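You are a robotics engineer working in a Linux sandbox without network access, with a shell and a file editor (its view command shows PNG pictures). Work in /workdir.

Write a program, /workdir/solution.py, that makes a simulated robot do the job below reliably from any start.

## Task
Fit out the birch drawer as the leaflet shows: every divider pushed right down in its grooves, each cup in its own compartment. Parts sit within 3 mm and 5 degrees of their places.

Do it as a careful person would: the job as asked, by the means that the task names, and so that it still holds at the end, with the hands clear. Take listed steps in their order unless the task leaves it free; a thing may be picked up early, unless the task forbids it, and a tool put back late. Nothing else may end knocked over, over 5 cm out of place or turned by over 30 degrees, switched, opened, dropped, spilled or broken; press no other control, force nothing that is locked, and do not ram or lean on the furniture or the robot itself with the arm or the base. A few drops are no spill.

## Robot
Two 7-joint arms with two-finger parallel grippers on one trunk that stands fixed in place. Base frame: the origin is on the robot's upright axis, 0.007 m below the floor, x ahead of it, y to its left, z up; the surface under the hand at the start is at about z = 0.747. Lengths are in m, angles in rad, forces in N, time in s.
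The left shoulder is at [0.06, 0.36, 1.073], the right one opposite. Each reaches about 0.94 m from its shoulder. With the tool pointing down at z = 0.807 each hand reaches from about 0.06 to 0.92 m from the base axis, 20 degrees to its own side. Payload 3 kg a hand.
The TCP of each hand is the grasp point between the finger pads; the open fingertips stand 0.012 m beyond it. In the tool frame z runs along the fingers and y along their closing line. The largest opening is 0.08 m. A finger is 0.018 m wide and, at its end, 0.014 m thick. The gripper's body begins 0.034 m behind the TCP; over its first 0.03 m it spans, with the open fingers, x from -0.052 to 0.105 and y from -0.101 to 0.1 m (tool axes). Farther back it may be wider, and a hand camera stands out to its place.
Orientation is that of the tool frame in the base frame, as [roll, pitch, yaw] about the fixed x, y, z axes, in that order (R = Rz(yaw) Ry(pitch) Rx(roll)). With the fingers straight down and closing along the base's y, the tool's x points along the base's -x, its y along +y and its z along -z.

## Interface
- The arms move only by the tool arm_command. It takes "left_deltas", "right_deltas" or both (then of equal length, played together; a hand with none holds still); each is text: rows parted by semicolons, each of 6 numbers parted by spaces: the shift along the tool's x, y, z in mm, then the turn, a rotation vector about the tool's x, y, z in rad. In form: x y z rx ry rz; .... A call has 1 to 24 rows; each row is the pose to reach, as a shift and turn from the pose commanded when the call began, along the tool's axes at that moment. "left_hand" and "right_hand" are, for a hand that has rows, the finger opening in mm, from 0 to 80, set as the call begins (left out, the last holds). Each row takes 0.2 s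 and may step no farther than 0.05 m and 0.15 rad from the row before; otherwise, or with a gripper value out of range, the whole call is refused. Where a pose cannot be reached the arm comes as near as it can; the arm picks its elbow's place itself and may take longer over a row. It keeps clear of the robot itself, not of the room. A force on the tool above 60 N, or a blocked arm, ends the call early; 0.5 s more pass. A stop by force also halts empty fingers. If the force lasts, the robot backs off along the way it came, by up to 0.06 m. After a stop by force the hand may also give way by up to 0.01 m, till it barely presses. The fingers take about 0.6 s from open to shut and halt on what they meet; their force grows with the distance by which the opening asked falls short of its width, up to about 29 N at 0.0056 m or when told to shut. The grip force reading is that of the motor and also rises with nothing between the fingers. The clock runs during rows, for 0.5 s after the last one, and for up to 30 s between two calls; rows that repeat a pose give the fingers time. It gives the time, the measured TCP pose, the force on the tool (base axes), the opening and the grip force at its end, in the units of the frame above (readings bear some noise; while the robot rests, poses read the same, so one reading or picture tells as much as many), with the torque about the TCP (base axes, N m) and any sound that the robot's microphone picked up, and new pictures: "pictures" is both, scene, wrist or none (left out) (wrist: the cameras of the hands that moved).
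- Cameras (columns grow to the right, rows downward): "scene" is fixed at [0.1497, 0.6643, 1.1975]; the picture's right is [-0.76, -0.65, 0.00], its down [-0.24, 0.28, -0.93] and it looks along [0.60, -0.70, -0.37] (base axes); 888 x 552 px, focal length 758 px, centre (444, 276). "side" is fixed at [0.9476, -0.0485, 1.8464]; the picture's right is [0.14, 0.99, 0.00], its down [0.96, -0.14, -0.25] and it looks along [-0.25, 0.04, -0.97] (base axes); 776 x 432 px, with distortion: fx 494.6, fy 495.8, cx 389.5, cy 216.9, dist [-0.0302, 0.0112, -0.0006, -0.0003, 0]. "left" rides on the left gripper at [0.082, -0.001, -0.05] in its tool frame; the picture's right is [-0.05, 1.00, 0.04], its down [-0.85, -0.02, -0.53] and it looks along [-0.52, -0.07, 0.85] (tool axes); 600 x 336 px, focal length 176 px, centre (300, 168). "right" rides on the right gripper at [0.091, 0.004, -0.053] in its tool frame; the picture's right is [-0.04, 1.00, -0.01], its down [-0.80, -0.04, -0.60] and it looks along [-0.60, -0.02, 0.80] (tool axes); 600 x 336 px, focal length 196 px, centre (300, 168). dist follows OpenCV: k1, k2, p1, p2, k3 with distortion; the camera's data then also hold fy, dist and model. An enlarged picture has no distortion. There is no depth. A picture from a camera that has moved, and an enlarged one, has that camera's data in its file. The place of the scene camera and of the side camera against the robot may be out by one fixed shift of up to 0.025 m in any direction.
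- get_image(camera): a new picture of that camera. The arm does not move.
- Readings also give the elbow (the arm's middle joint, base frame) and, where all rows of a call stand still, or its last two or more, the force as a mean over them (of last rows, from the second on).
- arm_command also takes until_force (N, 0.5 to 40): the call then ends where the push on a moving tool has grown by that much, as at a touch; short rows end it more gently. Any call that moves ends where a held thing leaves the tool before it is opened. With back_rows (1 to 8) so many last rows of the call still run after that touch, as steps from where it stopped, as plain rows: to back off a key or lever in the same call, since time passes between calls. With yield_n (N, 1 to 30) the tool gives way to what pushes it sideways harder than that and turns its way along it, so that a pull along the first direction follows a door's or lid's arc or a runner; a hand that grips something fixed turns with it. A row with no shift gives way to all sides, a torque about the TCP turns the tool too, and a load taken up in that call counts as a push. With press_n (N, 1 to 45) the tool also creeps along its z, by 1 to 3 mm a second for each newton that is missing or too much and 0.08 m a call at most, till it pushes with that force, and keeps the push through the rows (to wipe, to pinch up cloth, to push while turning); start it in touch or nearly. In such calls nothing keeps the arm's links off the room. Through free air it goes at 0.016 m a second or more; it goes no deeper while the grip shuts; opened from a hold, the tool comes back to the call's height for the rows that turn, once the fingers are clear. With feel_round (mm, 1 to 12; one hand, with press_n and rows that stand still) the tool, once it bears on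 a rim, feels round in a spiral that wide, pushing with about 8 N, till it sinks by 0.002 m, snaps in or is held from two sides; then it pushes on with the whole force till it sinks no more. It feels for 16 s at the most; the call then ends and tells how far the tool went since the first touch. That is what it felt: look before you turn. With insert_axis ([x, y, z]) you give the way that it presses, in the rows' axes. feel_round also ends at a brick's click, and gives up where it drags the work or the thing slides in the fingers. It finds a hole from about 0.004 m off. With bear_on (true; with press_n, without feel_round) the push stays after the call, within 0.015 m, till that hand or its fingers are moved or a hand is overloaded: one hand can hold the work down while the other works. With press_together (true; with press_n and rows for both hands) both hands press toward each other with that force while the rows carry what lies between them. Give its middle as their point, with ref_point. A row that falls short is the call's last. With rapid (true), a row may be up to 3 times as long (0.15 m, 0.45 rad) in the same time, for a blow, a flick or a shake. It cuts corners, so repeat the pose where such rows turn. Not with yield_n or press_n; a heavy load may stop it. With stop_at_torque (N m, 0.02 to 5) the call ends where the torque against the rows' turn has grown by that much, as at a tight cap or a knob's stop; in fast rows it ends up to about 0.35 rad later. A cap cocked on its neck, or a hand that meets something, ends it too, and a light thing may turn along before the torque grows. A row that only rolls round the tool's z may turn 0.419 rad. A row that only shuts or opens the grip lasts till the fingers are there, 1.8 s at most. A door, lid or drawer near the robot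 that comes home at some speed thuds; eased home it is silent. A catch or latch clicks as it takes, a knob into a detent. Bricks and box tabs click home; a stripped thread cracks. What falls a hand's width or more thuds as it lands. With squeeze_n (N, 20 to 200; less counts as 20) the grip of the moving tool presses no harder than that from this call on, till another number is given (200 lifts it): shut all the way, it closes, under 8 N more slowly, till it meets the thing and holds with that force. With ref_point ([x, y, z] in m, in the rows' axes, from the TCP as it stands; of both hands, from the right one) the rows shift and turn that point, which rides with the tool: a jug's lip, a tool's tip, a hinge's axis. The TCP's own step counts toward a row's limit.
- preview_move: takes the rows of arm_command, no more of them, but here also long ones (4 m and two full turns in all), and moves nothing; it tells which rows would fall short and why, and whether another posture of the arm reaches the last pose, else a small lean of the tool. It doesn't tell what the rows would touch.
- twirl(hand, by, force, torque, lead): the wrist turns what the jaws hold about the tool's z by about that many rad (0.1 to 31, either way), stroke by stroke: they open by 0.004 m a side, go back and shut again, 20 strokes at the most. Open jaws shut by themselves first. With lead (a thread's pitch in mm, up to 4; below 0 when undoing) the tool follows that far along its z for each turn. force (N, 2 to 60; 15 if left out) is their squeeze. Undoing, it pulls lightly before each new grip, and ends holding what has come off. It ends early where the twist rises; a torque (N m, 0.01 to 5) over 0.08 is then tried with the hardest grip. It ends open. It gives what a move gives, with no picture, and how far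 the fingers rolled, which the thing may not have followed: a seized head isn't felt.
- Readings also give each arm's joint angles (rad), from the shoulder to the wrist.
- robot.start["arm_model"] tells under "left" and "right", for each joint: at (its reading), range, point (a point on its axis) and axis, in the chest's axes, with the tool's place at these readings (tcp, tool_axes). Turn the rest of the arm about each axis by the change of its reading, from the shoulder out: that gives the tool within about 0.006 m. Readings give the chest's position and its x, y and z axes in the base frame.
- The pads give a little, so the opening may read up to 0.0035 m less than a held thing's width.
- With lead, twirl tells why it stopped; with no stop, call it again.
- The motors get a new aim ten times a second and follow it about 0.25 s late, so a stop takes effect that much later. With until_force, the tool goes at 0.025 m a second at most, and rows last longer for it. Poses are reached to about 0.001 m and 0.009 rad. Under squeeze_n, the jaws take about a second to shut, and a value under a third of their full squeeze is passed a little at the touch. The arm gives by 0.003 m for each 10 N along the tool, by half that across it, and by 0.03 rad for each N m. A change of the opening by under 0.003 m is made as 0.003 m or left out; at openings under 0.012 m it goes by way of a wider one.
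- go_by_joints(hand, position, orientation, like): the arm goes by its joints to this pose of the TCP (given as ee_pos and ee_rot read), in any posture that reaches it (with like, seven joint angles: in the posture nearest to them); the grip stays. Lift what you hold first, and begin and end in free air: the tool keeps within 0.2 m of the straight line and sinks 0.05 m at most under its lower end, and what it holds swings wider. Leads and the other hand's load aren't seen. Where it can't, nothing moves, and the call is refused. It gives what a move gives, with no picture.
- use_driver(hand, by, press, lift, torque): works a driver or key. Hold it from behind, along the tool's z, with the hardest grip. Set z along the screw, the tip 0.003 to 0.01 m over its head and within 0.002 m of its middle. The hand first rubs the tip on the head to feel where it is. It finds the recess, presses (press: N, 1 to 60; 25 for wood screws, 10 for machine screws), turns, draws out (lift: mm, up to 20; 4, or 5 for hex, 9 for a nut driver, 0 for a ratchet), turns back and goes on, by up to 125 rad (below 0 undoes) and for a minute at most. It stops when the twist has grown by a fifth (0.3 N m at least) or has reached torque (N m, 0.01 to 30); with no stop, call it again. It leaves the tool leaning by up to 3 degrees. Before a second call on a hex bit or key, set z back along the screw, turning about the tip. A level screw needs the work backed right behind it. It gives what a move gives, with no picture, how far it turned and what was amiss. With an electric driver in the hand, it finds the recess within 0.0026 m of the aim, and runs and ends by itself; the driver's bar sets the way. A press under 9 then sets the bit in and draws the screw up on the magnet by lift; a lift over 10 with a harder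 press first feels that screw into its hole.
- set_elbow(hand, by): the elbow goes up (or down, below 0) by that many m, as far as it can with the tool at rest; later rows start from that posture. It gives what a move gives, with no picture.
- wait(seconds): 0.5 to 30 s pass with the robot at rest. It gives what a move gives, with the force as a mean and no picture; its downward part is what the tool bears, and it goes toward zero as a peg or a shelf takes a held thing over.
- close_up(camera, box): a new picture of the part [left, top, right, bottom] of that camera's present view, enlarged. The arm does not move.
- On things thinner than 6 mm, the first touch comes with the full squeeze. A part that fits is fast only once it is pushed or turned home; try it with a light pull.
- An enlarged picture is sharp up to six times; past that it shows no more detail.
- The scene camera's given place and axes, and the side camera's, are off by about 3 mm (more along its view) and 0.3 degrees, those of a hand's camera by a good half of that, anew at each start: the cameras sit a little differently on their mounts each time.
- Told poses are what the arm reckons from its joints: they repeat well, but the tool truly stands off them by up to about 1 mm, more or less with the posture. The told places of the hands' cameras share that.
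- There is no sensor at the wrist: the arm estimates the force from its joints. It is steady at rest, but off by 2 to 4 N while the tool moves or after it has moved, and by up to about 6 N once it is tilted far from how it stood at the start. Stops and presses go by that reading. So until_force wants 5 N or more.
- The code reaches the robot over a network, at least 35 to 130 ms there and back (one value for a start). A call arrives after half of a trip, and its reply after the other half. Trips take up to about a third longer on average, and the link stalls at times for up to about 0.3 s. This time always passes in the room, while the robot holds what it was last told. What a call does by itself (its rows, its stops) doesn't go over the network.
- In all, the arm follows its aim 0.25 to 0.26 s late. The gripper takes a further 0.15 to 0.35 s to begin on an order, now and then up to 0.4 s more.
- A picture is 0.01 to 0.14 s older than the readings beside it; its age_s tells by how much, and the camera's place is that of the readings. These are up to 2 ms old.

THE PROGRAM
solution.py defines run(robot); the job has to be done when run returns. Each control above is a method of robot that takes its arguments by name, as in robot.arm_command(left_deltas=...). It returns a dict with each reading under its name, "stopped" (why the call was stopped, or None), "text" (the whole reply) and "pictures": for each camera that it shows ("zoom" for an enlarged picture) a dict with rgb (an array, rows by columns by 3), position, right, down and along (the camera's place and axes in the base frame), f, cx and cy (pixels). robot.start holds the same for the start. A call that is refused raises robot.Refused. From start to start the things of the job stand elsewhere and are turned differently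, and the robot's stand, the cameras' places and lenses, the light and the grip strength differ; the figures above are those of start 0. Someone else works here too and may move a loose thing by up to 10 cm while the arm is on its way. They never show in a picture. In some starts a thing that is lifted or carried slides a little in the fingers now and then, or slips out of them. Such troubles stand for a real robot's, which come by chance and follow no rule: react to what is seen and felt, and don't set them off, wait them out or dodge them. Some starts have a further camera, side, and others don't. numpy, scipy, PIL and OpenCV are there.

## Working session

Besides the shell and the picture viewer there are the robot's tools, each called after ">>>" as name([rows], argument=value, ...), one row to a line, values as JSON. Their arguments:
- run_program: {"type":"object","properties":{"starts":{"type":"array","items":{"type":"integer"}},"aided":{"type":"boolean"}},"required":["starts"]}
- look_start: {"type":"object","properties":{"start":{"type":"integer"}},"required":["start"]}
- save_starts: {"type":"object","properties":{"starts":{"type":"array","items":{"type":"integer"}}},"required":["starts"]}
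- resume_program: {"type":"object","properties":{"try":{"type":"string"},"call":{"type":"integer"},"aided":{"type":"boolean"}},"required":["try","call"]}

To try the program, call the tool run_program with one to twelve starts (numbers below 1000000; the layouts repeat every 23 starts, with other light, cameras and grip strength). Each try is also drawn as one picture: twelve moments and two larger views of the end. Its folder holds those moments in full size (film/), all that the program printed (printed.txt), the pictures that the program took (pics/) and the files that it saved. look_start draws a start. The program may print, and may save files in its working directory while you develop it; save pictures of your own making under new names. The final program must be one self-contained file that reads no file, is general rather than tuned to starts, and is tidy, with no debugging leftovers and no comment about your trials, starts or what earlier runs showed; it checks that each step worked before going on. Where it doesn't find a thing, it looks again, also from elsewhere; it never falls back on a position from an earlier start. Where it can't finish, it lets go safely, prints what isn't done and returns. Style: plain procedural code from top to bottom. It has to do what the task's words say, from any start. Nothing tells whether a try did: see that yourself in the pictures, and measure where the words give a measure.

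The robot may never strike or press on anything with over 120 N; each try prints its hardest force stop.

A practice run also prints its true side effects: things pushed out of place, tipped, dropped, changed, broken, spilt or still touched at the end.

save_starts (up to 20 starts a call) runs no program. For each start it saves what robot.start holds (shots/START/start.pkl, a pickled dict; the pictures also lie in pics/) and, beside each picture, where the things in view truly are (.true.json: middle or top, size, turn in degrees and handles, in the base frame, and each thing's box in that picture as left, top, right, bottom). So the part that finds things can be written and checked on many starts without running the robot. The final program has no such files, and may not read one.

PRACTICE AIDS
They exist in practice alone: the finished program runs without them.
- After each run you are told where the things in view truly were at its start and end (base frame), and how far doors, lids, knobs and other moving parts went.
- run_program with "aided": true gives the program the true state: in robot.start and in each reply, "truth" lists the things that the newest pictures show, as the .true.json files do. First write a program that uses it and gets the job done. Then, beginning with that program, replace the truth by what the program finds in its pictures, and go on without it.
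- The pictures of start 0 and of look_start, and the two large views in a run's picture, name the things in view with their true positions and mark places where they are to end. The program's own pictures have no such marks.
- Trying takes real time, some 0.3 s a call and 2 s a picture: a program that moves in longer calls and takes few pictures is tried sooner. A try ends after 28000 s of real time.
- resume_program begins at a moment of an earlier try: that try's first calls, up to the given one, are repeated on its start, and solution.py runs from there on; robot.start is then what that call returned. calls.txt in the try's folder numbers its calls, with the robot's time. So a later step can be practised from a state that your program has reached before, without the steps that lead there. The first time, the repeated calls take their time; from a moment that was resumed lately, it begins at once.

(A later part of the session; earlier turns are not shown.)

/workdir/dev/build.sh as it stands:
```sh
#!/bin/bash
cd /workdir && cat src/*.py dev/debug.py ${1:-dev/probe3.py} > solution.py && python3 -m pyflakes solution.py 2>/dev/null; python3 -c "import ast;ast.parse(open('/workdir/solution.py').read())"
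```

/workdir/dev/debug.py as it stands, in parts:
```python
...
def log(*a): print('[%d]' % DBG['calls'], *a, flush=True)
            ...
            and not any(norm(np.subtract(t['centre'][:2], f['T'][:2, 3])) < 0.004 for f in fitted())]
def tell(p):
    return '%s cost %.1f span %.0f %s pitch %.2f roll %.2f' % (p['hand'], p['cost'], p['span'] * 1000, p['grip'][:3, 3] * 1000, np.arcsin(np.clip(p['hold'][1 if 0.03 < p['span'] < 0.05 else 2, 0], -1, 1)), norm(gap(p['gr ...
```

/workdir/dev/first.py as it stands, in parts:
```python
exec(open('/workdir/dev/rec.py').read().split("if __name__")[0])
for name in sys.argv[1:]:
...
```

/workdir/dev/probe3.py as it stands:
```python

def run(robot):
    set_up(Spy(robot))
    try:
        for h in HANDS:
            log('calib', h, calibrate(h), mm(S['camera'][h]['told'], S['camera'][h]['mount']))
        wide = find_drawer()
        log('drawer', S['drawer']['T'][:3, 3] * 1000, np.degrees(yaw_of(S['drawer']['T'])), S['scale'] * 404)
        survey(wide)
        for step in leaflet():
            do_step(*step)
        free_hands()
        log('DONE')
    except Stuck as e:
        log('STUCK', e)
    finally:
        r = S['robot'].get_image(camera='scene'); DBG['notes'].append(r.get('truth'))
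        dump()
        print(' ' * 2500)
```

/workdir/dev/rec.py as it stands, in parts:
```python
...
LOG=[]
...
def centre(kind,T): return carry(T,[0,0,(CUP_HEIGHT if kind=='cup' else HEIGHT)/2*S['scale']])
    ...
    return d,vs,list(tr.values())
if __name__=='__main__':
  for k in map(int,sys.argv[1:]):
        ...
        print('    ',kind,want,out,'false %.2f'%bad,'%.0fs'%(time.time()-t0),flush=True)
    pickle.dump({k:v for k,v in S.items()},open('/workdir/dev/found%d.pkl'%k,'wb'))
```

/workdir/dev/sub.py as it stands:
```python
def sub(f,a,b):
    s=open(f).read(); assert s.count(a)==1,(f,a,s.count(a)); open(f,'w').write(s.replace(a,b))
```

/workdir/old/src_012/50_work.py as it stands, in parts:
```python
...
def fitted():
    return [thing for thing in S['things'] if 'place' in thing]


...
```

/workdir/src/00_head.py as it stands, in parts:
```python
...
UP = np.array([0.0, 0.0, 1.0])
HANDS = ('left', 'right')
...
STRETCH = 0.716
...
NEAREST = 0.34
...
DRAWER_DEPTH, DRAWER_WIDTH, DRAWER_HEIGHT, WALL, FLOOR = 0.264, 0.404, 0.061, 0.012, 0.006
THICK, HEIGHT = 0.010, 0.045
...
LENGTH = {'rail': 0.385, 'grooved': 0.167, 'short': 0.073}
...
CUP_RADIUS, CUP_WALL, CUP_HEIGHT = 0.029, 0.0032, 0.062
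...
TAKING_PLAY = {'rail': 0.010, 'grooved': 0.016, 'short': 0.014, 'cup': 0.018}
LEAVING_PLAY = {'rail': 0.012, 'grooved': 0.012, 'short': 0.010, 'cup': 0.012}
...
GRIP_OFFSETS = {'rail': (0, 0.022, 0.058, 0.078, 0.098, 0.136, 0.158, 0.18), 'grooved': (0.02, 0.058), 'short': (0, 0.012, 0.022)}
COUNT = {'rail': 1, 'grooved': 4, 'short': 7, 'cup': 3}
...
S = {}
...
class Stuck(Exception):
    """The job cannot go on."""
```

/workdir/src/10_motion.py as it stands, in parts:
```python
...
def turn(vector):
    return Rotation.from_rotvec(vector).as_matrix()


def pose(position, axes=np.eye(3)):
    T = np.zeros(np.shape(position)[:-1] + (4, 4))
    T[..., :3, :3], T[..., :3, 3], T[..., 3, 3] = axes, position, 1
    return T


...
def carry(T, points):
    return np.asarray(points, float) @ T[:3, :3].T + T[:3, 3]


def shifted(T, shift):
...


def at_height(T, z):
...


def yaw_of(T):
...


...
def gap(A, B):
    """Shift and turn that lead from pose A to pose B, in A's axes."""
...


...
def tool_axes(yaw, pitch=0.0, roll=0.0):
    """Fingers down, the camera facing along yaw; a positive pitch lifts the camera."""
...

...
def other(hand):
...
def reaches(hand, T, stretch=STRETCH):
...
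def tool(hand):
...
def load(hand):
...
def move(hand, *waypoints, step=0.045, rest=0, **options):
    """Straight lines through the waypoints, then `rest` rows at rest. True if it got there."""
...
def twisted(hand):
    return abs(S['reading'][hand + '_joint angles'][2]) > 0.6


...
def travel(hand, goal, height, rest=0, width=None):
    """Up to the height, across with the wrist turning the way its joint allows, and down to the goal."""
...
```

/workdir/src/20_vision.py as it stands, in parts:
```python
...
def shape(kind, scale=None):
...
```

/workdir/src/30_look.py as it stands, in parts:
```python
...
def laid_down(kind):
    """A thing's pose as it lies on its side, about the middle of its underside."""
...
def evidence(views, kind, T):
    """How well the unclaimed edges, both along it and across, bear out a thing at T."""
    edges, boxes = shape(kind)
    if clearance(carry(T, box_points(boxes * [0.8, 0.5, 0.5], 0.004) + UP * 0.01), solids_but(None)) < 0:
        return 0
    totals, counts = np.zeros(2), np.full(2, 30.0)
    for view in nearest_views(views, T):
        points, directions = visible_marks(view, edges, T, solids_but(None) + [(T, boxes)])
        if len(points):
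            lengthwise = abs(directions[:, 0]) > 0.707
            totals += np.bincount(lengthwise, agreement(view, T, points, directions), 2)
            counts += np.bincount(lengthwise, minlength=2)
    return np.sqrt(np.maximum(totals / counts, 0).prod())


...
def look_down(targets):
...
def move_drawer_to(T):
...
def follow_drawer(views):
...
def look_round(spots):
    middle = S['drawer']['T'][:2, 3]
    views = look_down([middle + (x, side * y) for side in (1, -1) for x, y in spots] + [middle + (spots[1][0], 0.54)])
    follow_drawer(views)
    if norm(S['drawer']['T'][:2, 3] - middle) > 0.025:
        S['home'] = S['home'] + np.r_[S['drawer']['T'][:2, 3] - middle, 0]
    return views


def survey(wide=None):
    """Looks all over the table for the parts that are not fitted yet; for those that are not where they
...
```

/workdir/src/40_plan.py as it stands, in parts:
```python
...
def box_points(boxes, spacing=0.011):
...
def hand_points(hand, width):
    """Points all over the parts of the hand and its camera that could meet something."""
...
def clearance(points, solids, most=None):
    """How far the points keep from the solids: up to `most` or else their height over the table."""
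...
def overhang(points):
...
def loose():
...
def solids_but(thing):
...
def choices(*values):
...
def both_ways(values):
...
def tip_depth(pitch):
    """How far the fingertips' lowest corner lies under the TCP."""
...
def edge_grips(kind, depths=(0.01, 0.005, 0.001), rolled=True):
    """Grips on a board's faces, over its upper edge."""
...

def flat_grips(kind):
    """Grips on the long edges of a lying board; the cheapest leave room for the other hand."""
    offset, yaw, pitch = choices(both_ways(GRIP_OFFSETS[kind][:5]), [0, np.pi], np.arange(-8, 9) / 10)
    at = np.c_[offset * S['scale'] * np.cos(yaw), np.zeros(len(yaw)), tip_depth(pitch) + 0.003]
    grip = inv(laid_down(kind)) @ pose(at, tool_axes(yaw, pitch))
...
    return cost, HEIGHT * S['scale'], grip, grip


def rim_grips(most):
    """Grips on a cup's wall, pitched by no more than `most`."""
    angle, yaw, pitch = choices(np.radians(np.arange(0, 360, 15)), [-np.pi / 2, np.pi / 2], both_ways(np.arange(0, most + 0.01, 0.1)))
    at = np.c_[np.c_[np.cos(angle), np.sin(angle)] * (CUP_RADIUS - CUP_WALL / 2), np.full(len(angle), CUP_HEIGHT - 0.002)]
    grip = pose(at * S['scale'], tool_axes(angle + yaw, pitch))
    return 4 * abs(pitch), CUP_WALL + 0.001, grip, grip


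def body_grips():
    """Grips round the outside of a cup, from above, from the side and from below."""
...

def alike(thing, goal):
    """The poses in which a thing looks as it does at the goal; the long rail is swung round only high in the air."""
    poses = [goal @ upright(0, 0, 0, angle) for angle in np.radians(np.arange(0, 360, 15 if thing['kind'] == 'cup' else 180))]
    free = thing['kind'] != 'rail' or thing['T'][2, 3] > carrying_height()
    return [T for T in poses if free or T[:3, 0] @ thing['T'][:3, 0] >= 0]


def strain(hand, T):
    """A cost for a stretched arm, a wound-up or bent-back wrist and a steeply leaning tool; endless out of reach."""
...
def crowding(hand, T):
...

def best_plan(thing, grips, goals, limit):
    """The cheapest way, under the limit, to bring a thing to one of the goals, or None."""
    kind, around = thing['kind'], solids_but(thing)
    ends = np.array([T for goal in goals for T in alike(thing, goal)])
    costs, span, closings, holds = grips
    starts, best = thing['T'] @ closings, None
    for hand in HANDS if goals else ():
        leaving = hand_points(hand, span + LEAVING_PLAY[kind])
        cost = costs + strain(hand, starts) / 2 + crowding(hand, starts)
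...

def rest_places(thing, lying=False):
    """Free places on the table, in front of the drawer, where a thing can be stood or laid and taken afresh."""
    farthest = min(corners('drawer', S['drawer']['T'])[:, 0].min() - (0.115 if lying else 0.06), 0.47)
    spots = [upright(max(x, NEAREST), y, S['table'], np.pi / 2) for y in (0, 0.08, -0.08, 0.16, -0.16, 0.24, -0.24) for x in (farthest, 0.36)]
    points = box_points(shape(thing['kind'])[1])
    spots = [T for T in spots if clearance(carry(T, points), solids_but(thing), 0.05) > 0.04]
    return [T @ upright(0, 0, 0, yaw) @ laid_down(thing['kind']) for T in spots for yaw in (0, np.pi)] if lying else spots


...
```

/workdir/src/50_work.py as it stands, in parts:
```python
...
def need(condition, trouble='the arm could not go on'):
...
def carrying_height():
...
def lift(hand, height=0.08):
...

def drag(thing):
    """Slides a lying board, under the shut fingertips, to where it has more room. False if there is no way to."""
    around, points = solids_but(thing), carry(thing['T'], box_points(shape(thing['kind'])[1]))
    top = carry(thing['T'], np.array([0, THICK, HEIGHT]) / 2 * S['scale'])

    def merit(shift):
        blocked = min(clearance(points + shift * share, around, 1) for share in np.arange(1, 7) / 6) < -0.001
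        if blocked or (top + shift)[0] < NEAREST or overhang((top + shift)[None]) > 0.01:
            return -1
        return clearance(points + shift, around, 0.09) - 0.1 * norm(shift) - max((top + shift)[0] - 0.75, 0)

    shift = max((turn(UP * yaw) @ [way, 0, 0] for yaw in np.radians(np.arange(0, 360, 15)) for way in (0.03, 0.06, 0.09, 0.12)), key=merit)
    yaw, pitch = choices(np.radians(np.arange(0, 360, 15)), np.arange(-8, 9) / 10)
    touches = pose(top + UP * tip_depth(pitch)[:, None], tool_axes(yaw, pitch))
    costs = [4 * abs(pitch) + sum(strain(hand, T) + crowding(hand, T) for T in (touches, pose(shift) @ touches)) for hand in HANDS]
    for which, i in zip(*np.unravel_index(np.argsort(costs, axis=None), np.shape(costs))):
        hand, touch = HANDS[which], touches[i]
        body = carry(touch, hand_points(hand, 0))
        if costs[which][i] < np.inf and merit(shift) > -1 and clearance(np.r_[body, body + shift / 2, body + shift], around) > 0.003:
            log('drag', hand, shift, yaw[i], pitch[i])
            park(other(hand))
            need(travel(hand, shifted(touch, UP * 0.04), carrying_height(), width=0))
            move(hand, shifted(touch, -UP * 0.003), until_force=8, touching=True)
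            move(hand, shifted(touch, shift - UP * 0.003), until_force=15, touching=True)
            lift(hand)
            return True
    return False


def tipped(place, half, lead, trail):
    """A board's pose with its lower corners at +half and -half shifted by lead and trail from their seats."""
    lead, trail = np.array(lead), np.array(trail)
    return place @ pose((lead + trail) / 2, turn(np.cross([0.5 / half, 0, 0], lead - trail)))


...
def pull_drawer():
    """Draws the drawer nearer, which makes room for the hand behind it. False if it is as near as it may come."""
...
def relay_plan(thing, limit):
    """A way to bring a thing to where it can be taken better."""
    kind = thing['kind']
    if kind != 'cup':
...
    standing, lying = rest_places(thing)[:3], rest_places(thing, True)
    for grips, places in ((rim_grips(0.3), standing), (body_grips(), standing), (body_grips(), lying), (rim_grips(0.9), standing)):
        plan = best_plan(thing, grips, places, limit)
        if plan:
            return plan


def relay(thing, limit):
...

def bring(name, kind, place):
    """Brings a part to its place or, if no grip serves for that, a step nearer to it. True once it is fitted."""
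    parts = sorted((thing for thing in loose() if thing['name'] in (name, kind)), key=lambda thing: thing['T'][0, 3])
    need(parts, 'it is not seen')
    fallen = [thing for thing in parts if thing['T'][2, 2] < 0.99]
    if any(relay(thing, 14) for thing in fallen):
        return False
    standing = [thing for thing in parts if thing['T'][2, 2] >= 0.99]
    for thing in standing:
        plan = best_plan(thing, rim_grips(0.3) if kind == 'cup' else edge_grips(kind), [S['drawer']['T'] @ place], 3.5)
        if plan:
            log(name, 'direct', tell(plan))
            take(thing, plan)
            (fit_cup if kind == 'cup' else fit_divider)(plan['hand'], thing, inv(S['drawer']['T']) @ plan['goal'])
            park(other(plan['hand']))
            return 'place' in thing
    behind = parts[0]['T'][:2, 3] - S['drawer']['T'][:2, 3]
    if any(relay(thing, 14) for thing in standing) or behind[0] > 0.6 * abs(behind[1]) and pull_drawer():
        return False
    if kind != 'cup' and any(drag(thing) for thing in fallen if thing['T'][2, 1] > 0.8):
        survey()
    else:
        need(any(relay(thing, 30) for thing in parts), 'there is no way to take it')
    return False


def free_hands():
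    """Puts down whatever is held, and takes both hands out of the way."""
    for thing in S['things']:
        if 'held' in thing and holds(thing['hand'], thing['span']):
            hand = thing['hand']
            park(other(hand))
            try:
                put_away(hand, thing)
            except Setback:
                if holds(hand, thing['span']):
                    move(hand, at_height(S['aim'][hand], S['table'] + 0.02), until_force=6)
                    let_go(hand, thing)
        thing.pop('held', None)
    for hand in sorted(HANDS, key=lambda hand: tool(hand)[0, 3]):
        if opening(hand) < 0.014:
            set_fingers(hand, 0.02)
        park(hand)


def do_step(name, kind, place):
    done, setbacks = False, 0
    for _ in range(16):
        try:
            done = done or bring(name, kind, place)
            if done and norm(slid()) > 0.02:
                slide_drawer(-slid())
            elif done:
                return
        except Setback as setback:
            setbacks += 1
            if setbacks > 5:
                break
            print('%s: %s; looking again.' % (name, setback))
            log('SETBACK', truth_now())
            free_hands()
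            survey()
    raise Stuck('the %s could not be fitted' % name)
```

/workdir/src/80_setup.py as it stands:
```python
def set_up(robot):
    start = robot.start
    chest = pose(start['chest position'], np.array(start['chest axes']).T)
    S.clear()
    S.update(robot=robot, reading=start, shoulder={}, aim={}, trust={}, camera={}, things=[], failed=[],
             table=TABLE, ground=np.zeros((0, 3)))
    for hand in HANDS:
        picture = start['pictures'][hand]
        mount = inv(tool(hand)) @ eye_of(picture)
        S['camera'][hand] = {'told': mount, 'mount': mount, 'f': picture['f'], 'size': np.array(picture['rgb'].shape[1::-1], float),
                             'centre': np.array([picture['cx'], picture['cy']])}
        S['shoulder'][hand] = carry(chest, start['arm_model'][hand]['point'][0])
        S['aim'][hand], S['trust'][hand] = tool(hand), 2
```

```bash
cd /workdir && python3 - <<'E'
exec(open('dev/sub.py').read())
def between_(f,a,b,new):
    s=open(f).read(); i=s.index(a); j=s.index(b,i); open(f,'w').write(s[:i]+new+s[j:])
f='src/40_plan.py'
between_(f,'def flat_grips','def rim_grips','''def flat_grips(kind, plain=False):
    """Grips on the long edges of a lying board; the cheapest leave room for the other hand."""
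    ways = ([0.007], both_ways([0, 0.3, 0.6]), [0]) if plain else ([0.007, 0.005, 0.0035], np.arange(-8, 9) / 10, both_ways([0, 0.1, 0.2]))
    offset, yaw, depth, pitch, roll = choices(both_ways(GRIP_OFFSETS[kind][:5]), [0, np.pi], *ways)
    height = (THICK - HEIGHT / 2 * abs(roll)) * S['scale'] - depth + tip_depth(pitch)
    at = np.c_[offset * S['scale'] * np.cos(yaw), np.zeros(len(yaw)), height]
    cost = 50 * abs(offset - (0.022 if kind == 'short' else 0.058)) + 4 * abs(pitch - (0.7 if kind == 'short' else 0))
    cost += 15 * abs(roll) + 1200 * (0.007 - depth)
    return cost, HEIGHT * S['scale'], *(inv(laid_down(kind)) @ pose(at, tool_axes(yaw, pitch, lean)) for lean in (roll, 0))


''')
between_(f,'def alike','def alike','''def end_grips():
    """Grips on the rim and the bottom of a lying cup."""
    angle, yaw = choices(np.radians(np.arange(0, 360, 10)), [0, np.pi])
    grip = pose(np.zeros((len(angle), 3)), turn(angle[:, None] * UP)) @ inv(laid_down('cup'))
    grip = grip @ pose(np.tile(UP * 1.7 * CUP_RADIUS * S['scale'], (len(yaw), 1)), tool_axes(yaw))
    return np.zeros(len(yaw)), CUP_HEIGHT * S['scale'], grip, grip


''')
between_(f,'def best_plan','def rest_places','''def best_plan(thing, grips, goals, limit, T=None):
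    """The cheapest way, under the limit, to take a thing (as if it were at T) and to bring it to one of the goals,
    unless these are None. None if there is no way."""
    kind, around = thing['kind'], solids_but(thing)
    ends = np.reshape([end for goal in goals or [] for end in alike(thing, goal)], (-1, 4, 4))
    costs, span, closings, holds = grips
    starts, best = (thing['T'] if T is None else T) @ closings, None
    for hand in HANDS:
        leaving = hand_points(hand, span + LEAVING_PLAY[kind])
        cost = costs + strain(hand, starts) / 2 + crowding(hand, starts)
        for failed in S['failed']:
            cost += 6 * ((norm(starts[:, :3, 3] - failed[:3, 3], axis=1) < 0.011) & (starts[:, :3, 0] @ failed[:3, 0] > 0.9))
        for i in np.argsort(cost):
            if cost[i] >= limit:
                break
            stops = ends @ holds[i]
            ending = np.where(reaches(hand, stops, STRETCH - 0.02), strain(hand, stops) + crowding(hand, stops), np.inf)
            if goals is not None and cost[i] + ending.min(initial=np.inf) >= limit:
                continue
            width = min(span + TAKING_PLAY[kind] + 0.025 * norm(gap(closings[i], holds[i])[1]) * (span < 0.02), 0.08)
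            points = carry(starts[i], hand_points(hand, width))
            if points[:, 2].min() < S['table'] + 0.001 or clearance(points, around, 0.01) < 0.002:
                continue
            beginning = cost[i] + 100 * max(overhang(points) - 0.05, 0) * (kind in ('cup', 'short'))
            plan = {'hand': hand, 'span': span, 'width': width, 'grip': closings[i], 'hold': holds[i]}
            if goals is None and beginning < limit:
                limit, best = beginning, dict(plan, cost=beginning)
            for k in np.argsort(ending):
                if beginning + ending[k] < limit and clearance(carry(stops[k], leaving), around) > 0.0025:
                    limit, best = beginning + ending[k], dict(plan, goal=ends[k], cost=beginning + ending[k])
    return best


''')
f='src/50_work.py'
between_(f,'def drag','def tipped','''def drag_ways(thing):
    """Free shifts for a lying board: first those after which it can be taken, then those that give it more room."""
    T, around = thing['T'], solids_but(thing)
    points, grips, ways = carry(T, box_points(shape(thing['kind'])[1])), flat_grips(thing['kind'], True), []
    middle, tight = points.mean(0), min(clearance(points, around, 1), 0) - 0.001
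    for yaw, length in zip(*choices(np.radians(np.arange(0, 360, 15)), [0.015, 0.03, 0.045, 0.06, 0.09, 0.12])):
        shift = turn(UP * yaw) @ [length, 0, 0]
        if any(norm(middle - start) < 0.008 and shift @ tried > 0.7 * length * norm(tried) for start, tried in S['dragged']):
            continue
        if (middle + shift)[0] < NEAREST or overhang((middle + shift)[None]) > 0.01:
            continue
        if min(clearance(points + shift * share, around, 0.01) for share in np.arange(1, 7) / 6) < tight:
            continue
        gain = np.subtract(*(clearance(points + UP * 0.01 + way, around, 0.09) for way in (shift, 0)))
        takes = sum(bool(best_plan(thing, grips, None, 10, shifted(T, shift * share))) for share in (0.8, 1))
        if takes or gain > 0.01:
            ways.append((takes + gain - 0.1 * length, shift))
    return middle, [shift for _, shift in sorted(ways, key=lambda way: -way[0])]


def drag(thing):
    """Slides a lying board, under both fingertips, to where it has more room. False if there is no way to."""
    middle, shifts = drag_ways(thing)
    along, width = thing['T'][:3, 0], min(LENGTH[thing['kind']] / 4, 0.06) * (abs(thing['T'][2, 0]) < 0.05)
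    offset, yaw, pitch = choices(both_ways([0, 0.08, 0.16, 0.24]), [0, np.pi], np.arange(-4, 5) / 5)
    yaw += yaw_of(thing['T'])
    tops = middle + offset[:, None] * along * LENGTH[thing['kind']] + UP * (THICK / 2 + tip_depth(pitch)[:, None])
    touches = pose(tops, tool_axes(yaw + np.pi / 2, pitch))
    for shift in shifts:
        costs = [20 * abs(offset) + 4 * abs(pitch) + sum(strain(hand, T) + crowding(hand, T) for T in (touches, pose(shift) @ touches)) for hand in HANDS]
        for which, i in zip(*np.unravel_index(np.argsort(costs, axis=None), np.shape(costs))):
            hand, touch = HANDS[which], touches[i]
            body = carry(touch, hand_points(hand, width))
            if costs[which][i] < np.inf and clearance(np.r_[body, body + shift / 2, body + shift], solids_but(thing)) > 0.003:
                log('drag', hand, shift, offset[i], pitch[i])
                S['dragged'].append((middle, shift))
                park(other(hand))
                need(travel(hand, shifted(touch, UP * 0.04), carrying_height(), width=width))
                move(hand, shifted(touch, -UP * 0.003), until_force=8, touching=True)
                pressing = at_height(touch, tool(hand)[2, 3] - 0.002)
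                move(hand, pressing, rest=1, touching=True)
                move(hand, shifted(pressing, shift), until_force=15, touching=True)
                lift(hand)
                return True
    return False


''')
sub(f,"""        return best_plan(thing, edge_grips(kind), rest_places(thing)[:3], limit) or best_plan(thing, flat_grips(kind), [thing['T']], limit)
    standing, lying = rest_places(thing)[:3], rest_places(thing, True)
    for grips, places in ((rim_grips(0.3), standing), (body_grips(), standing), (body_grips(), lying), (rim_grips(0.9), standing)):
""","""        ways = (edge_grips(kind), standing), (flat_grips(kind), None)
    else:
        ways = (rim_grips(0.3), standing), (body_grips(), standing), (body_grips(), lying), (end_grips(), lying), (rim_grips(0.9), standing)
    for grips, places in ways:
""")
sub(f,"""    kind = thing['kind']
    if kind != 'cup':
        ways""","""    kind, standing, lying = thing['kind'], rest_places(thing)[:3], rest_places(thing, True)
    if kind != 'cup':
        ways""")
sub('src/80_setup.py',"failed=[],","failed=[], dragged=[],")
sub('src/10_motion.py',"[2]) > 0.6","[2]) > 0.75")
f='src/30_look.py'
sub(f,"""    middle = S['drawer']['T'][:2, 3]
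    views = look_down([middle + (x, side * y) for side in (1, -1) for x, y in spots] + [middle + (spots[1][0], 0.54)])
    follow_drawer(views)
    if norm(S['drawer']['T'][:2, 3] - middle) > 0.025:
        S['home'] = S['home'] + np.r_[S['drawer']['T'][:2, 3] - middle, 0]
""","""    middle, before = S['home'][:2], S['drawer']['T'][:3, 3]
    views = look_down([middle + (x, side * y) for side in (1, -1) for x, y in spots] + [middle + (spots[1][0], 0.54)])
    follow_drawer(views)
    if norm(S['drawer']['T'][:3, 3] - before) > 0.025:
        S['home'] = S['home'] + S['drawer']['T'][:3, 3] - before
""")
sub(f,"""    if clearance(carry(T, box_points(boxes * [0.8, 0.5, 0.5], 0.004) + UP * 0.01), solids_but(None)) < 0:
""","""    core = carry(T, box_points(boxes * [0.8, 0.5, 0.5], 0.004) + UP * 0.01)
    if clearance(core, solids_but(None)) < 0 or core[:, 0].mean() < NEAREST - 0.06:
""")
E
cat > dev/plantest.py <<'E'
exec(open('/workdir/dev/rec.py').read().split("if __name__")[0])
exec(open('/workdir/dev/debug.py').read().split('def tell(p)')[1].join(['def tell(p)','']))
def park(h): raise Stuck()
def report(k):
    S.setdefault('dragged',[])
    for th in loose():
        if th['T'][2,2]<0.99:
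            t0=time.time(); p=relay_plan(th,14); print(k,th['kind'],centre(th['kind'],th['T']).round(3),'tilt %.0f'%np.degrees(np.arccos(th['T'][2,2])),p and tell(p),p and 'goal' in p and 'goal up %.1f'%p['goal'][2,2],'%.1fs'%(time.time()-t0))
            if not p and th['kind']!='cup' and th['T'][2,1]>0.8:
                t0=time.time(); LOG.clear()
                try: drag(th)
                except Stuck: pass
                print('    ',LOG,LOG and bool(best_plan(th,flat_grips(th['kind']),None,14,shifted(th['T'],LOG[0][2]))),'%.1fs'%(time.time()-t0))
if __name__=='__main__':
  for a in sys.argv[1:]:
    k=int(a[:2]); S.update(pickle.load(open('/workdir/dev/found%d.pkl'%k,'rb')))
    if a[2:]: move_drawer_to(shifted(S['drawer']['T'],[float(a[2:]),0,0]))
    report(a)
E
export OMP_NUM_THREADS=1; (python3 dev/plantest.py 69 70 71 72 74 > /tmp/a.txt 2>&1 & python3 dev/plantest.py 75 76 77 78 78-0.08 78-0.135 80 97 > /tmp/b.txt 2>&1; wait); cat /tmp/a.txt /tmp/b.txt | sed 's/np.float64//g; s/  */ /g'
```

```text
69 short [ 0.575 -0.214 0.762] tilt 89 right cost 4.2 span 42 [11.0885 9.2889 20.7909] pitch 0.60 roll 0.10 False 0.4s
69 short [ 0.596 -0.262 0.773] tilt 14 None None 5.5s
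69 cup [ 0.642 -0.031 0.779] tilt 89 left cost 4.8 span 54 [-1.8905 -1.8905 43.7248] pitch 1.10 roll 0.00 goal up 1.0 0.2s
70 short [ 0.609 -0.357 0.78 ] tilt 90 right cost 0.0 span 49 [-23.731 12.2222 24.2704] pitch 0.70 roll 0.00 False 0.7s
70 short [ 0.547 -0.329 0.763] tilt 83 right cost 0.1 span 49 [23.731 12.2222 24.2704] pitch 0.70 roll 0.00 False 0.7s
70 cup [ 0.627 -0.236 0.777] tilt 90 right cost 0.2 span 67 [-21.5646 3.8024 33.4392] pitch 0.00 roll 0.00 goal up 0.0 0.8s
71 rail [0.67 0. 0.784] tilt 89 left cost 0.1 span 45 [-58.2078 8.5179 22.5806] pitch -0.00 roll 0.00 False 0.2s
71 grooved [ 0.577 -0.002 0.754] tilt 90 None None 3.2s
 [] [] 13.8s
71 short [ 0.557 -0.134 0.755] tilt 89 right cost 1.6 span 45 [ 0. 11.7895 22.5806] pitch 0.80 roll 0.00 False 0.1s
71 cup [ 0.618 -0.269 0.773] tilt 89 right cost 0.2 span 62 [19.1441 -6.9679 31.1111] pitch 0.00 roll 0.00 goal up 0.0 0.6s
72 rail [0.27 0.246 0.752] tilt 72 left cost 2.4 span 43 [56.0449 7.736 21.7416] pitch 0.20 roll 0.10 False 0.4s
72 short [ 0.493 -0.144 0.741] tilt 90 None None 1.5s
 [('drag', 'right', array([-0.0849, -0.0849, 0. ]), (-0.08), (0.0))] True 5.6s
72 short [0.499 0.165 0.741] tilt 89 left cost 1.0 span 43 [21.2584 11.3609 21.7416] pitch 0.50 roll 0.00 False 0.2s
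74 rail [ 0.393 -0.002 0.748] tilt 90 left cost 0.1 span 42 [-54.3481 8.1852 21.0833] pitch -0.00 roll 0.00 False 0.6s
75 short [ 0.577 -0.128 0.755] tilt 88 None None 5.2s
 [] [] 7.5s
75 cup [ 0.708 -0.066 0.808] tilt 43 right cost 1.4 span 58 [ 0.3723 1.3893 51.9178] pitch -0.50 roll 0.00 goal up 1.0 0.1s
76 grooved [0.683 0.156 0.79 ] tilt 87 left cost 0.4 span 43 [-55.7398 9.1512 21.6232] pitch 0.10 roll 0.00 False 0.2s
76 short [ 0.61 -0.289 0.762] tilt 87 None None 2.4s
 [('drag', 'right', array([-0.1039, -0.06 , 0. ]), (-0.24), (0.0))] True 3.9s
77 short [ 0.435 -0.163 0.776] tilt 71 right cost 8.4 span 11 [23.4493 0. 37.9644] pitch 0.60 roll 0.30 goal up 1.0 0.2s
77 cup [ 0.582 -0.272 0.774] tilt 89 right cost 3.0 span 62 [ 2.0905 2.0905 39.2929] pitch -1.40 roll 0.00 goal up 0.0 0.3s
78 rail [ 0.84 -0.002 0.758] tilt 68 None None 1.4s
 [('drag', 'left', array([0.015, 0.026, 0. ]), (0.24), (-0.2))] False 7.3s
78-0.08 rail [ 0.84 -0.002 0.758] tilt 68 right cost 9.0 span 47 [-60.1641 9.0974 23.3395] pitch 0.20 roll 0.20 False 1.1s
78-0.135 rail [ 0.84 -0.002 0.758] tilt 68 right cost 9.0 span 47 [-60.1641 9.0974 23.3395] pitch 0.20 roll 0.20 False 0.8s
80 short [0.66 0.169 0.759] tilt 90 None None 4.3s
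 [] [] 25.4s
97 cup [ 0.451 -0.374 0.77 ] tilt 89 right cost 9.1 span 54 [-1.3981 -2.4215 41.1233] pitch 1.20 roll 0.00 goal up 1.0 0.1s
```

```bash
cd /workdir && cat > dev/drops.py <<'E'

_send, _take = send, take
DROP = {'left': None, 'todo': None}
def take(thing, plan):
    if DROP['todo'] is None:
        DROP['rng'] = rng = np.random.default_rng(int(S['robot'].start['pictures']['left']['rgb'].sum()) if 'left' in S['robot'].start['pictures'] else SEED)
        DROP['todo'] = {k: rng.integers(COUNT[k]) for k in KINDS}
    _take(thing, plan)
    k = thing['kind']
    if k in DROP['todo']:
        DROP['todo'][k] -= 1
        if DROP['todo'][k] == -1: DROP['left'] = DROP['rng'].uniform(0.04, 0.36)
def send(hand, poses, width=None, touching=False, **options):
    held = [t for t in S['things'] if 'held' in t and t['hand'] == hand]
    if DROP['left'] is not None and held:
        P = np.array([S['aim'][hand][:3, 3]] + [T[:3, 3] for T in poses])
        way = np.cumsum(norm(np.diff(P, axis=0), axis=1))
        n = int((way < DROP['left']).sum())
        if n == len(poses) and not touching: n = max(n - 4, 0)
        if n < len(poses):
            log('DROP', held[0]['kind'], P[n]); DROP['left'] = None
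            if n: _send(hand, poses[:n], touching=True)
            _send(hand, (poses[n:] + poses[-1:] * 4)[:4], width=0.03, touching=True)
            _send(hand, [shifted(S['aim'][hand], UP * 0.03)], touching=True)
            _send(hand, [S['aim'][hand]] * 3, width=0)
            return False
        DROP['left'] -= way[-1]
    return _send(hand, poses, width, touching, **options)
KINDS, SEED = list(COUNT), 1
E
python3 - <<'E'
exec(open('dev/sub.py').read())
def between_(f,a,b,new):
    s=open(f).read(); i=s.index(a); j=s.index(b,i); open(f,'w').write(s[:i]+new+s[j:])
open('dev/sub.py','a').write('''
def between_(f,a,b,new):
    s=open(f).read(); i=s.index(a); j=s.index(b,i); open(f,'w').write(s[:i]+new+s[j:])
''')
f='src/50_work.py'
between_(f,'def bring','def free_hands','''def make_room(thing):
    """Moves the drawer away from a part behind it, or else a lying board away from what hems it in. False if neither can be done."""
    x, y, _ = thing['T'][:3, 3] - S['drawer']['T'][:3, 3]
    if x > max(0.6 * abs(y), DRAWER_DEPTH / 2) and pull_drawer():
        return True
    if thing['kind'] != 'cup' and thing['T'][2, 1] > 0.8 and drag(thing):
        survey()
        return True
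    return False


def bring(name, kind, place):
    """Brings a part to its place or, if no grip serves for that, a step nearer to it. True once it is fitted."""
    parts = sorted((thing for thing in loose() if thing['name'] in (name, kind)), key=lambda thing: thing['T'][0, 3])
    need(parts, 'it is not seen')
    if any(relay(thing, 14) or make_room(thing) for thing in parts if thing['T'][2, 2] < 0.99):
        return False
    standing = [thing for thing in parts if thing['T'][2, 2] >= 0.99]
    for thing in standing:
        plan = best_plan(thing, rim_grips(0.3) if kind == 'cup' else edge_grips(kind), [S['drawer']['T'] @ place], 3.5)
        if plan:
            log(name, 'direct', tell(plan))
            take(thing, plan)
            (fit_cup if kind == 'cup' else fit_divider)(plan['hand'], thing, inv(S['drawer']['T']) @ plan['goal'])
            park(other(plan['hand']))
            return 'place' in thing
    if not any(relay(thing, 14) for thing in standing) and not any(map(make_room, standing)):
        need(any(relay(thing, 30) for thing in parts), 'there is no way to take it')
    return False


''')
sub(f,"if setbacks > 5:","if setbacks > 7:")
E
cat dev/drops.py dev/probe3.py > /tmp/pd.py; dev/build.sh /tmp/pd.py
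```

```text
(no output)
```

>>> run_program(starts=[138,139,140,141,142,149], aided=true)

```text
start 138: the program ran to its end; ended at 1909 s after 970 calls; force stops 0; side effects: none; picture: runs/042_start138/film.png
truly, at the start (base frame, m): birch drawer middle [0.682, 0.014, 0.775], turned -88.0 degrees; long drawer rail middle [0.849, 0.003, 0.773], turned 94.0 degrees; grooved divider middle [0.729, 0.385, 0.773], turned -169.0 degrees; grooved divider middle [0.737, 0.344, 0.773], turned -169.0 degrees; grooved divider middle [0.745, 0.303, 0.773], turned -169.0 degrees; grooved divider middle [0.753, 0.262, 0.773], turned -169.0 degrees; short divider middle [0.554, -0.254, 0.773], turned -101.0 degrees; short divider middle [0.592, -0.261, 0.773], turned -101.0 degrees; short divider middle [0.63, -0.269, 0.773], turned -101.0 degrees; short divider middle [0.668, -0.276, 0.773], turned -101.0 degrees; short divider middle [0.707, -0.284, 0.773], turned -101.0 degrees; short divider middle [0.745, -0.291, 0.773], turned -101.0 degrees; short divider middle [0.783, -0.298, 0.773], turned -101.0 degrees; white organizer cup middle [0.654, -0.386, 0.776], turned -106.0 degrees; blue organizer cup middle [0.944, -0.441, 0.776], turned -52.0 degrees; red organizer cup middle [0.798, -0.437, 0.776], turned -105.0 degrees
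truly, at the end (base frame, m): birch drawer middle [0.681, 0.014, 0.775], turned -88.0 degrees; long drawer rail middle [0.724, 0.016, 0.773], turned 92.0 degrees; grooved divider middle [0.642, 0.121, 0.773], turned -178.0 degrees; grooved divider middle [0.644, 0.049, 0.773], turned 2.0 degrees; grooved divider middle [0.646, -0.023, 0.773], turned -178.0 degrees; grooved divider middle [0.649, -0.095, 0.773], turned -178.0 degrees; short divider middle [0.757, 0.125, 0.773], turned 2.0 degrees; short divider middle [0.759, 0.052, 0.773], turned 1.0 degrees; short divider middle [0.762, -0.02, 0.773], turned -179.0 degrees; short divider middle [0.64, 0.156, 0.773], turned -88.0 degrees; short divider middle [0.68, 0.086, 0.774], turned 92.0 degrees; short divider middle [0.735, -0.291, 0.773], turned -101.0 degrees; short divider middle [0.769, -0.298, 0.773], turned -101.0 degrees; white organizer cup middle [0.654, -0.386, 0.776], turned -106.0 degrees; blue organizer cup middle [0.944, -0.441, 0.776], turned -52.0 degrees; red organizer cup middle [0.798, -0.437, 0.776], turned -105.0 degrees

start 139: the program ran to its end; ended at 1925 s after 1003 calls; force stops 0; side effects: none; picture: runs/042_start139/film.png
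truly, at the start (base frame, m): birch drawer middle [0.692, -0.081, 0.772], turned -101.0 degrees; long drawer rail middle [0.9, -0.135, 0.77], turned 90.0 degrees; grooved divider middle [0.757, 0.333, 0.77], turned 165.0 degrees; grooved divider middle [0.745, 0.286, 0.77], turned 165.0 degrees; grooved divider middle [0.732, 0.239, 0.77], turned 165.0 degrees; grooved divider middle [0.719, 0.193, 0.77], turned 165.0 degrees; short divider middle [0.538, -0.353, 0.77], turned -100.0 degrees; short divider middle [0.585, -0.344, 0.77], turned -101.0 degrees; short divider middle [0.63, -0.353, 0.77], turned -101.0 degrees; short divider middle [0.674, -0.362, 0.77], turned -101.0 degrees; short divider middle [0.718, -0.371, 0.77], turned -101.0 degrees; short divider middle [0.759, -0.392, 0.77], turned -101.0 degrees; short divider middle [0.807, -0.388, 0.77], turned -101.0 degrees; white organizer cup middle [0.885, -0.509, 0.773], turned -124.0 degrees; blue organizer cup middle [0.756, -0.498, 0.773], turned -47.0 degrees; red organizer cup middle [0.639, -0.481, 0.773], turned -141.0 degrees
truly, at the end (base frame, m): birch drawer middle [0.69, -0.077, 0.772], turned -101.0 degrees; long drawer rail middle [0.741, -0.085, 0.77], turned 79.0 degrees; grooved divider middle [0.627, -0.193, 0.77], turned 170.0 degrees; grooved divider middle [0.643, -0.11, 0.77], turned 170.0 degrees; grooved divider middle [0.658, -0.028, 0.77], turned 170.0 degrees; grooved divider middle [0.674, 0.055, 0.77], turned -10.0 degrees; short divider middle [0.805, 0.03, 0.77], turned -11.0 degrees; short divider middle [0.79, -0.052, 0.77], turned 169.0 degrees; short divider middle [0.773, -0.135, 0.77], turned 169.0 degrees; short divider middle [0.681, 0.096, 0.77], turned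 -100.0 degrees; short divider middle [0.671, -0.152, 0.751], turned -16.0 degrees; short divider middle [0.709, 0.006, 0.77], turned -101.0 degrees; short divider middle [0.593, -0.143, 0.77], turned -101.0 degrees; white organizer cup middle [0.885, -0.509, 0.773], turned -124.0 degrees; blue organizer cup middle [0.756, -0.498, 0.773], turned -47.0 degrees; red organizer cup middle [0.639, -0.481, 0.773], turned -141.0 degrees

start 140: the program ran to its end; ended at 2221 s after 1253 calls; force stops 0; side effects: none; picture: runs/042_start140/film.png
truly, at the start (base frame, m): birch drawer middle [0.63, -0.035, 0.775], turned -91.0 degrees; long drawer rail middle [0.873, 0.006, 0.773], turned 88.0 degrees; grooved divider middle [0.705, 0.36, 0.773], turned 155.0 degrees; grooved divider middle [0.686, 0.319, 0.773], turned 155.0 degrees; grooved divider middle [0.668, 0.278, 0.773], turned -25.0 degrees; grooved divider middle [0.649, 0.237, 0.773], turned -25.0 degrees; short divider middle [0.551, -0.33, 0.773], turned -94.0 degrees; short divider middle [0.593, -0.333, 0.773], turned -94.0 degrees; short divider middle [0.634, -0.34, 0.773], turned -94.0 degrees; short divider middle [0.677, -0.338, 0.773], turned -94.0 degrees; short divider middle [0.719, -0.34, 0.773], turned -94.0 degrees; short divider middle [0.761, -0.337, 0.773], turned -94.0 degrees; short divider middle [0.803, -0.346, 0.773], turned -94.0 degrees; white organizer cup middle [0.648, -0.429, 0.775], turned -104.0 degrees; blue organizer cup middle [0.731, -0.498, 0.775], turned 107.0 degrees; red organizer cup middle [0.862, -0.449, 0.775], turned -101.0 degrees
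truly, at the end (base frame, m): birch drawer middle [0.628, -0.033, 0.775], turned -91.0 degrees; long drawer rail middle [0.675, -0.034, 0.773], turned 89.0 degrees; grooved divider middle [0.589, -0.072, 0.773], turned 179.0 degrees; grooved divider middle [0.595, 0.056, 0.795], turned 170.0 degrees; grooved divider middle [0.589, 0.006, 0.773], turned -1.0 degrees; grooved divider middle [0.591, 0.084, 0.773], turned -1.0 degrees; short divider middle [0.551, -0.33, 0.773], turned -94.0 degrees; short divider middle [0.593, -0.333, 0.773], turned -94.0 degrees; short divider middle [0.634, -0.34, 0.773], turned -94.0 degrees; short divider middle [0.677, -0.338, 0.773], turned -94.0 degrees; short divider middle [0.719, -0.34, 0.773], turned -94.0 degrees; short divider middle [0.761, -0.337, 0.773], turned -94.0 degrees; short divider middle [0.803, -0.346, 0.773], turned -94.0 degrees; white organizer cup middle [0.648, -0.429, 0.775], turned -104.0 degrees; blue organizer cup middle [0.731, -0.498, 0.775], turned 107.0 degrees; red organizer cup middle [0.862, -0.449, 0.775], turned -101.0 degrees

start 141: the program ran to its end; ended at 1242 s after 648 calls; force stops 0; side effects: none; picture: runs/042_start141/film.png
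truly, at the start (base frame, m): birch drawer middle [0.667, -0.056, 0.765], turned 89.0 degrees; long drawer rail middle [0.86, 0.047, 0.763], turned 93.0 degrees; grooved divider middle [0.653, 0.315, 0.763], turned 178.0 degrees; grooved divider middle [0.652, 0.272, 0.763], turned 178.0 degrees; grooved divider middle [0.651, 0.228, 0.763], turned 178.0 degrees; grooved divider middle [0.649, 0.185, 0.763], turned 178.0 degrees; short divider middle [0.531, -0.316, 0.763], turned -92.0 degrees; short divider middle [0.573, -0.31, 0.763], turned -92.0 degrees; short divider middle [0.614, -0.303, 0.763], turned -92.0 degrees; short divider middle [0.653, -0.313, 0.763], turned -92.0 degrees; short divider middle [0.694, -0.315, 0.763], turned -92.0 degrees; short divider middle [0.735, -0.323, 0.763], turned -91.0 degrees; short divider middle [0.775, -0.318, 0.763], turned -92.0 degrees; white organizer cup middle [0.765, -0.447, 0.766], turned -123.0 degrees; blue organizer cup middle [0.891, -0.329, 0.766], turned 24.0 degrees; red organizer cup middle [0.604, -0.437, 0.766], turned -91.0 degrees
truly, at the end (base frame, m): birch drawer middle [0.591, -0.04, 0.765], turned 89.0 degrees; long drawer rail middle [0.916, 0.036, 0.741], turned 89.0 degrees; grooved divider middle [0.653, 0.315, 0.763], turned 178.0 degrees; grooved divider middle [0.652, 0.272, 0.763], turned 178.0 degrees; grooved divider middle [0.651, 0.228, 0.763], turned 178.0 degrees; grooved divider middle [0.649, 0.185, 0.763], turned 178.0 degrees; short divider middle [0.531, -0.316, 0.763], turned -92.0 degrees; short divider middle [0.573, -0.31, 0.763], turned -92.0 degrees; short divider middle [0.614, -0.303, 0.763], turned -92.0 degrees; short divider middle [0.653, -0.313, 0.763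], turned -92.0 degrees; short divider middle [0.694, -0.315, 0.763], turned -92.0 degrees; short divider middle [0.735, -0.323, 0.763], turned -91.0 degrees; short divider middle [0.775, -0.318, 0.763], turned -92.0 degrees; white organizer cup middle [0.765, -0.447, 0.766], turned -123.0 degrees; blue organizer cup middle [0.891, -0.329, 0.766], turned 24.0 degrees; red organizer cup middle [0.604, -0.437, 0.766], turned -91.0 degrees

start 142: the program ran to its end; ended at 2478 s after 1320 calls; force stops 0; side effects: org white is still touched; picture: runs/042_start142/film.png
truly, at the start (base frame, m): birch drawer middle [0.668, -0.221, 0.768], turned -94.0 degrees; long drawer rail middle [0.856, -0.26, 0.766], turned 81.0 degrees; grooved divider middle [0.848, 0.181, 0.766], turned 154.0 degrees; grooved divider middle [0.829, 0.14, 0.766], turned 154.0 degrees; grooved divider middle [0.816, 0.097, 0.766], turned 155.0 degrees; grooved divider middle [0.79, 0.059, 0.766], turned 154.0 degrees; short divider middle [0.536, -0.476, 0.766], turned -104.0 degrees; short divider middle [0.578, -0.479, 0.766], turned -102.0 degrees; short divider middle [0.617, -0.497, 0.766], turned -104.0 degrees; short divider middle [0.658, -0.507, 0.766], turned -104.0 degrees; short divider middle [0.698, -0.518, 0.766], turned -104.0 degrees; short divider middle [0.739, -0.528, 0.766], turned -104.0 degrees; short divider middle [0.779, -0.541, 0.766], turned -106.0 degrees; white organizer cup middle [0.842, -0.6, 0.769], turned -78.0 degrees; blue organizer cup middle [0.646, -0.656, 0.769], turned -162.0 degrees; red organizer cup middle [0.516, -0.569, 0.769], turned -23.0 degrees
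truly, at the end (base frame, m): birch drawer middle [0.669, -0.219, 0.768], turned -95.0 degrees; long drawer rail middle [0.715, -0.223, 0.766], turned 85.0 degrees; grooved divider middle [0.621, -0.333, 0.766], turned -5.0 degrees; grooved divider middle [0.627, -0.255, 0.766], turned -5.0 degrees; grooved divider middle [0.634, -0.177, 0.766], turned -5.0 degrees; grooved divider middle [0.639, -0.1, 0.766], turned 175.0 degrees; short divider middle [0.763, -0.109, 0.766], turned 176.0 degrees; short divider middle [0.757, -0.187, 0.766], turned 176.0 degrees; short divider middle [0.751, -0.265, 0.766], turned 176.0 degrees; short divider middle [0.642, -0.061, 0.766], turned -95.0 degrees; short divider middle [0.676, -0.141, 0.766], turned -94.0 degrees; short divider middle [0.584, -0.29, 0.766], turned -95.0 degrees; short divider middle [0.618, -0.371, 0.766], turned -95.0 degrees; white organizer cup middle [0.461, 0.085, 0.769], turned 63.0 degrees; blue organizer cup middle [0.646, -0.656, 0.769], turned -162.0 degrees; red organizer cup middle [0.516, -0.569, 0.769], turned -23.0 degrees

start 149: the program ran to its end; ended at 2416 s after 1291 calls; force stops 0; side effects: none; picture: runs/042_start149/film.png
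truly, at the start (base frame, m): birch drawer middle [0.706, 0.026, 0.779], turned -96.0 degrees; long drawer rail middle [0.913, 0.08, 0.777], turned 77.0 degrees; grooved divider middle [0.693, 0.471, 0.777], turned 173.0 degrees; grooved divider middle [0.687, 0.424, 0.777], turned 173.0 degrees; grooved divider middle [0.681, 0.376, 0.777], turned 173.0 degrees; grooved divider middle [0.675, 0.328, 0.777], turned 173.0 degrees; short divider middle [0.579, -0.249, 0.777], turned -95.0 degrees; short divider middle [0.622, -0.256, 0.777], turned -94.0 degrees; short divider middle [0.668, -0.257, 0.777], turned -95.0 degrees; short divider middle [0.712, -0.261, 0.777], turned -95.0 degrees; short divider middle [0.757, -0.265, 0.777], turned -95.0 degrees; short divider middle [0.801, -0.28, 0.777], turned -96.0 degrees; short divider middle [0.846, -0.273, 0.777], turned -95.0 degrees; white organizer cup middle [0.868, -0.378, 0.78], turned -92.0 degrees; blue organizer cup middle [0.712, -0.382, 0.78], turned -167.0 degrees; red organizer cup middle [0.632, -0.348, 0.78], turned -102.0 degrees
truly, at the end (base frame, m): birch drawer middle [0.701, 0.026, 0.779], turned -97.0 degrees; long drawer rail middle [0.751, 0.019, 0.777], turned 83.0 degrees; grooved divider middle [0.645, -0.093, 0.777], turned 172.0 degrees; grooved divider middle [0.656, -0.01, 0.777], turned 172.0 degrees; grooved divider middle [0.666, 0.072, 0.777], turned 172.0 degrees; grooved divider middle [0.677, 0.154, 0.777], turned 172.0 degrees; short divider middle [0.798, 0.055, 0.777], turned -7.0 degrees; short divider middle [0.809, 0.137, 0.777], turned -7.0 degrees; short divider middle [0.787, -0.027, 0.777], turned 173.0 degrees; short divider middle [0.682, 0.196, 0.777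], turned -96.0 degrees; short divider middle [0.783, -0.107, 0.758], turned -97.0 degrees; short divider middle [0.714, 0.108, 0.777], turned -97.0 degrees; short divider middle [0.608, -0.046, 0.777], turned -97.0 degrees; white organizer cup middle [0.868, -0.378, 0.78], turned -92.0 degrees; blue organizer cup middle [0.712, -0.382, 0.78], turned -167.0 degrees; red organizer cup middle [0.632, -0.348, 0.78], turned -102.0 degrees
```

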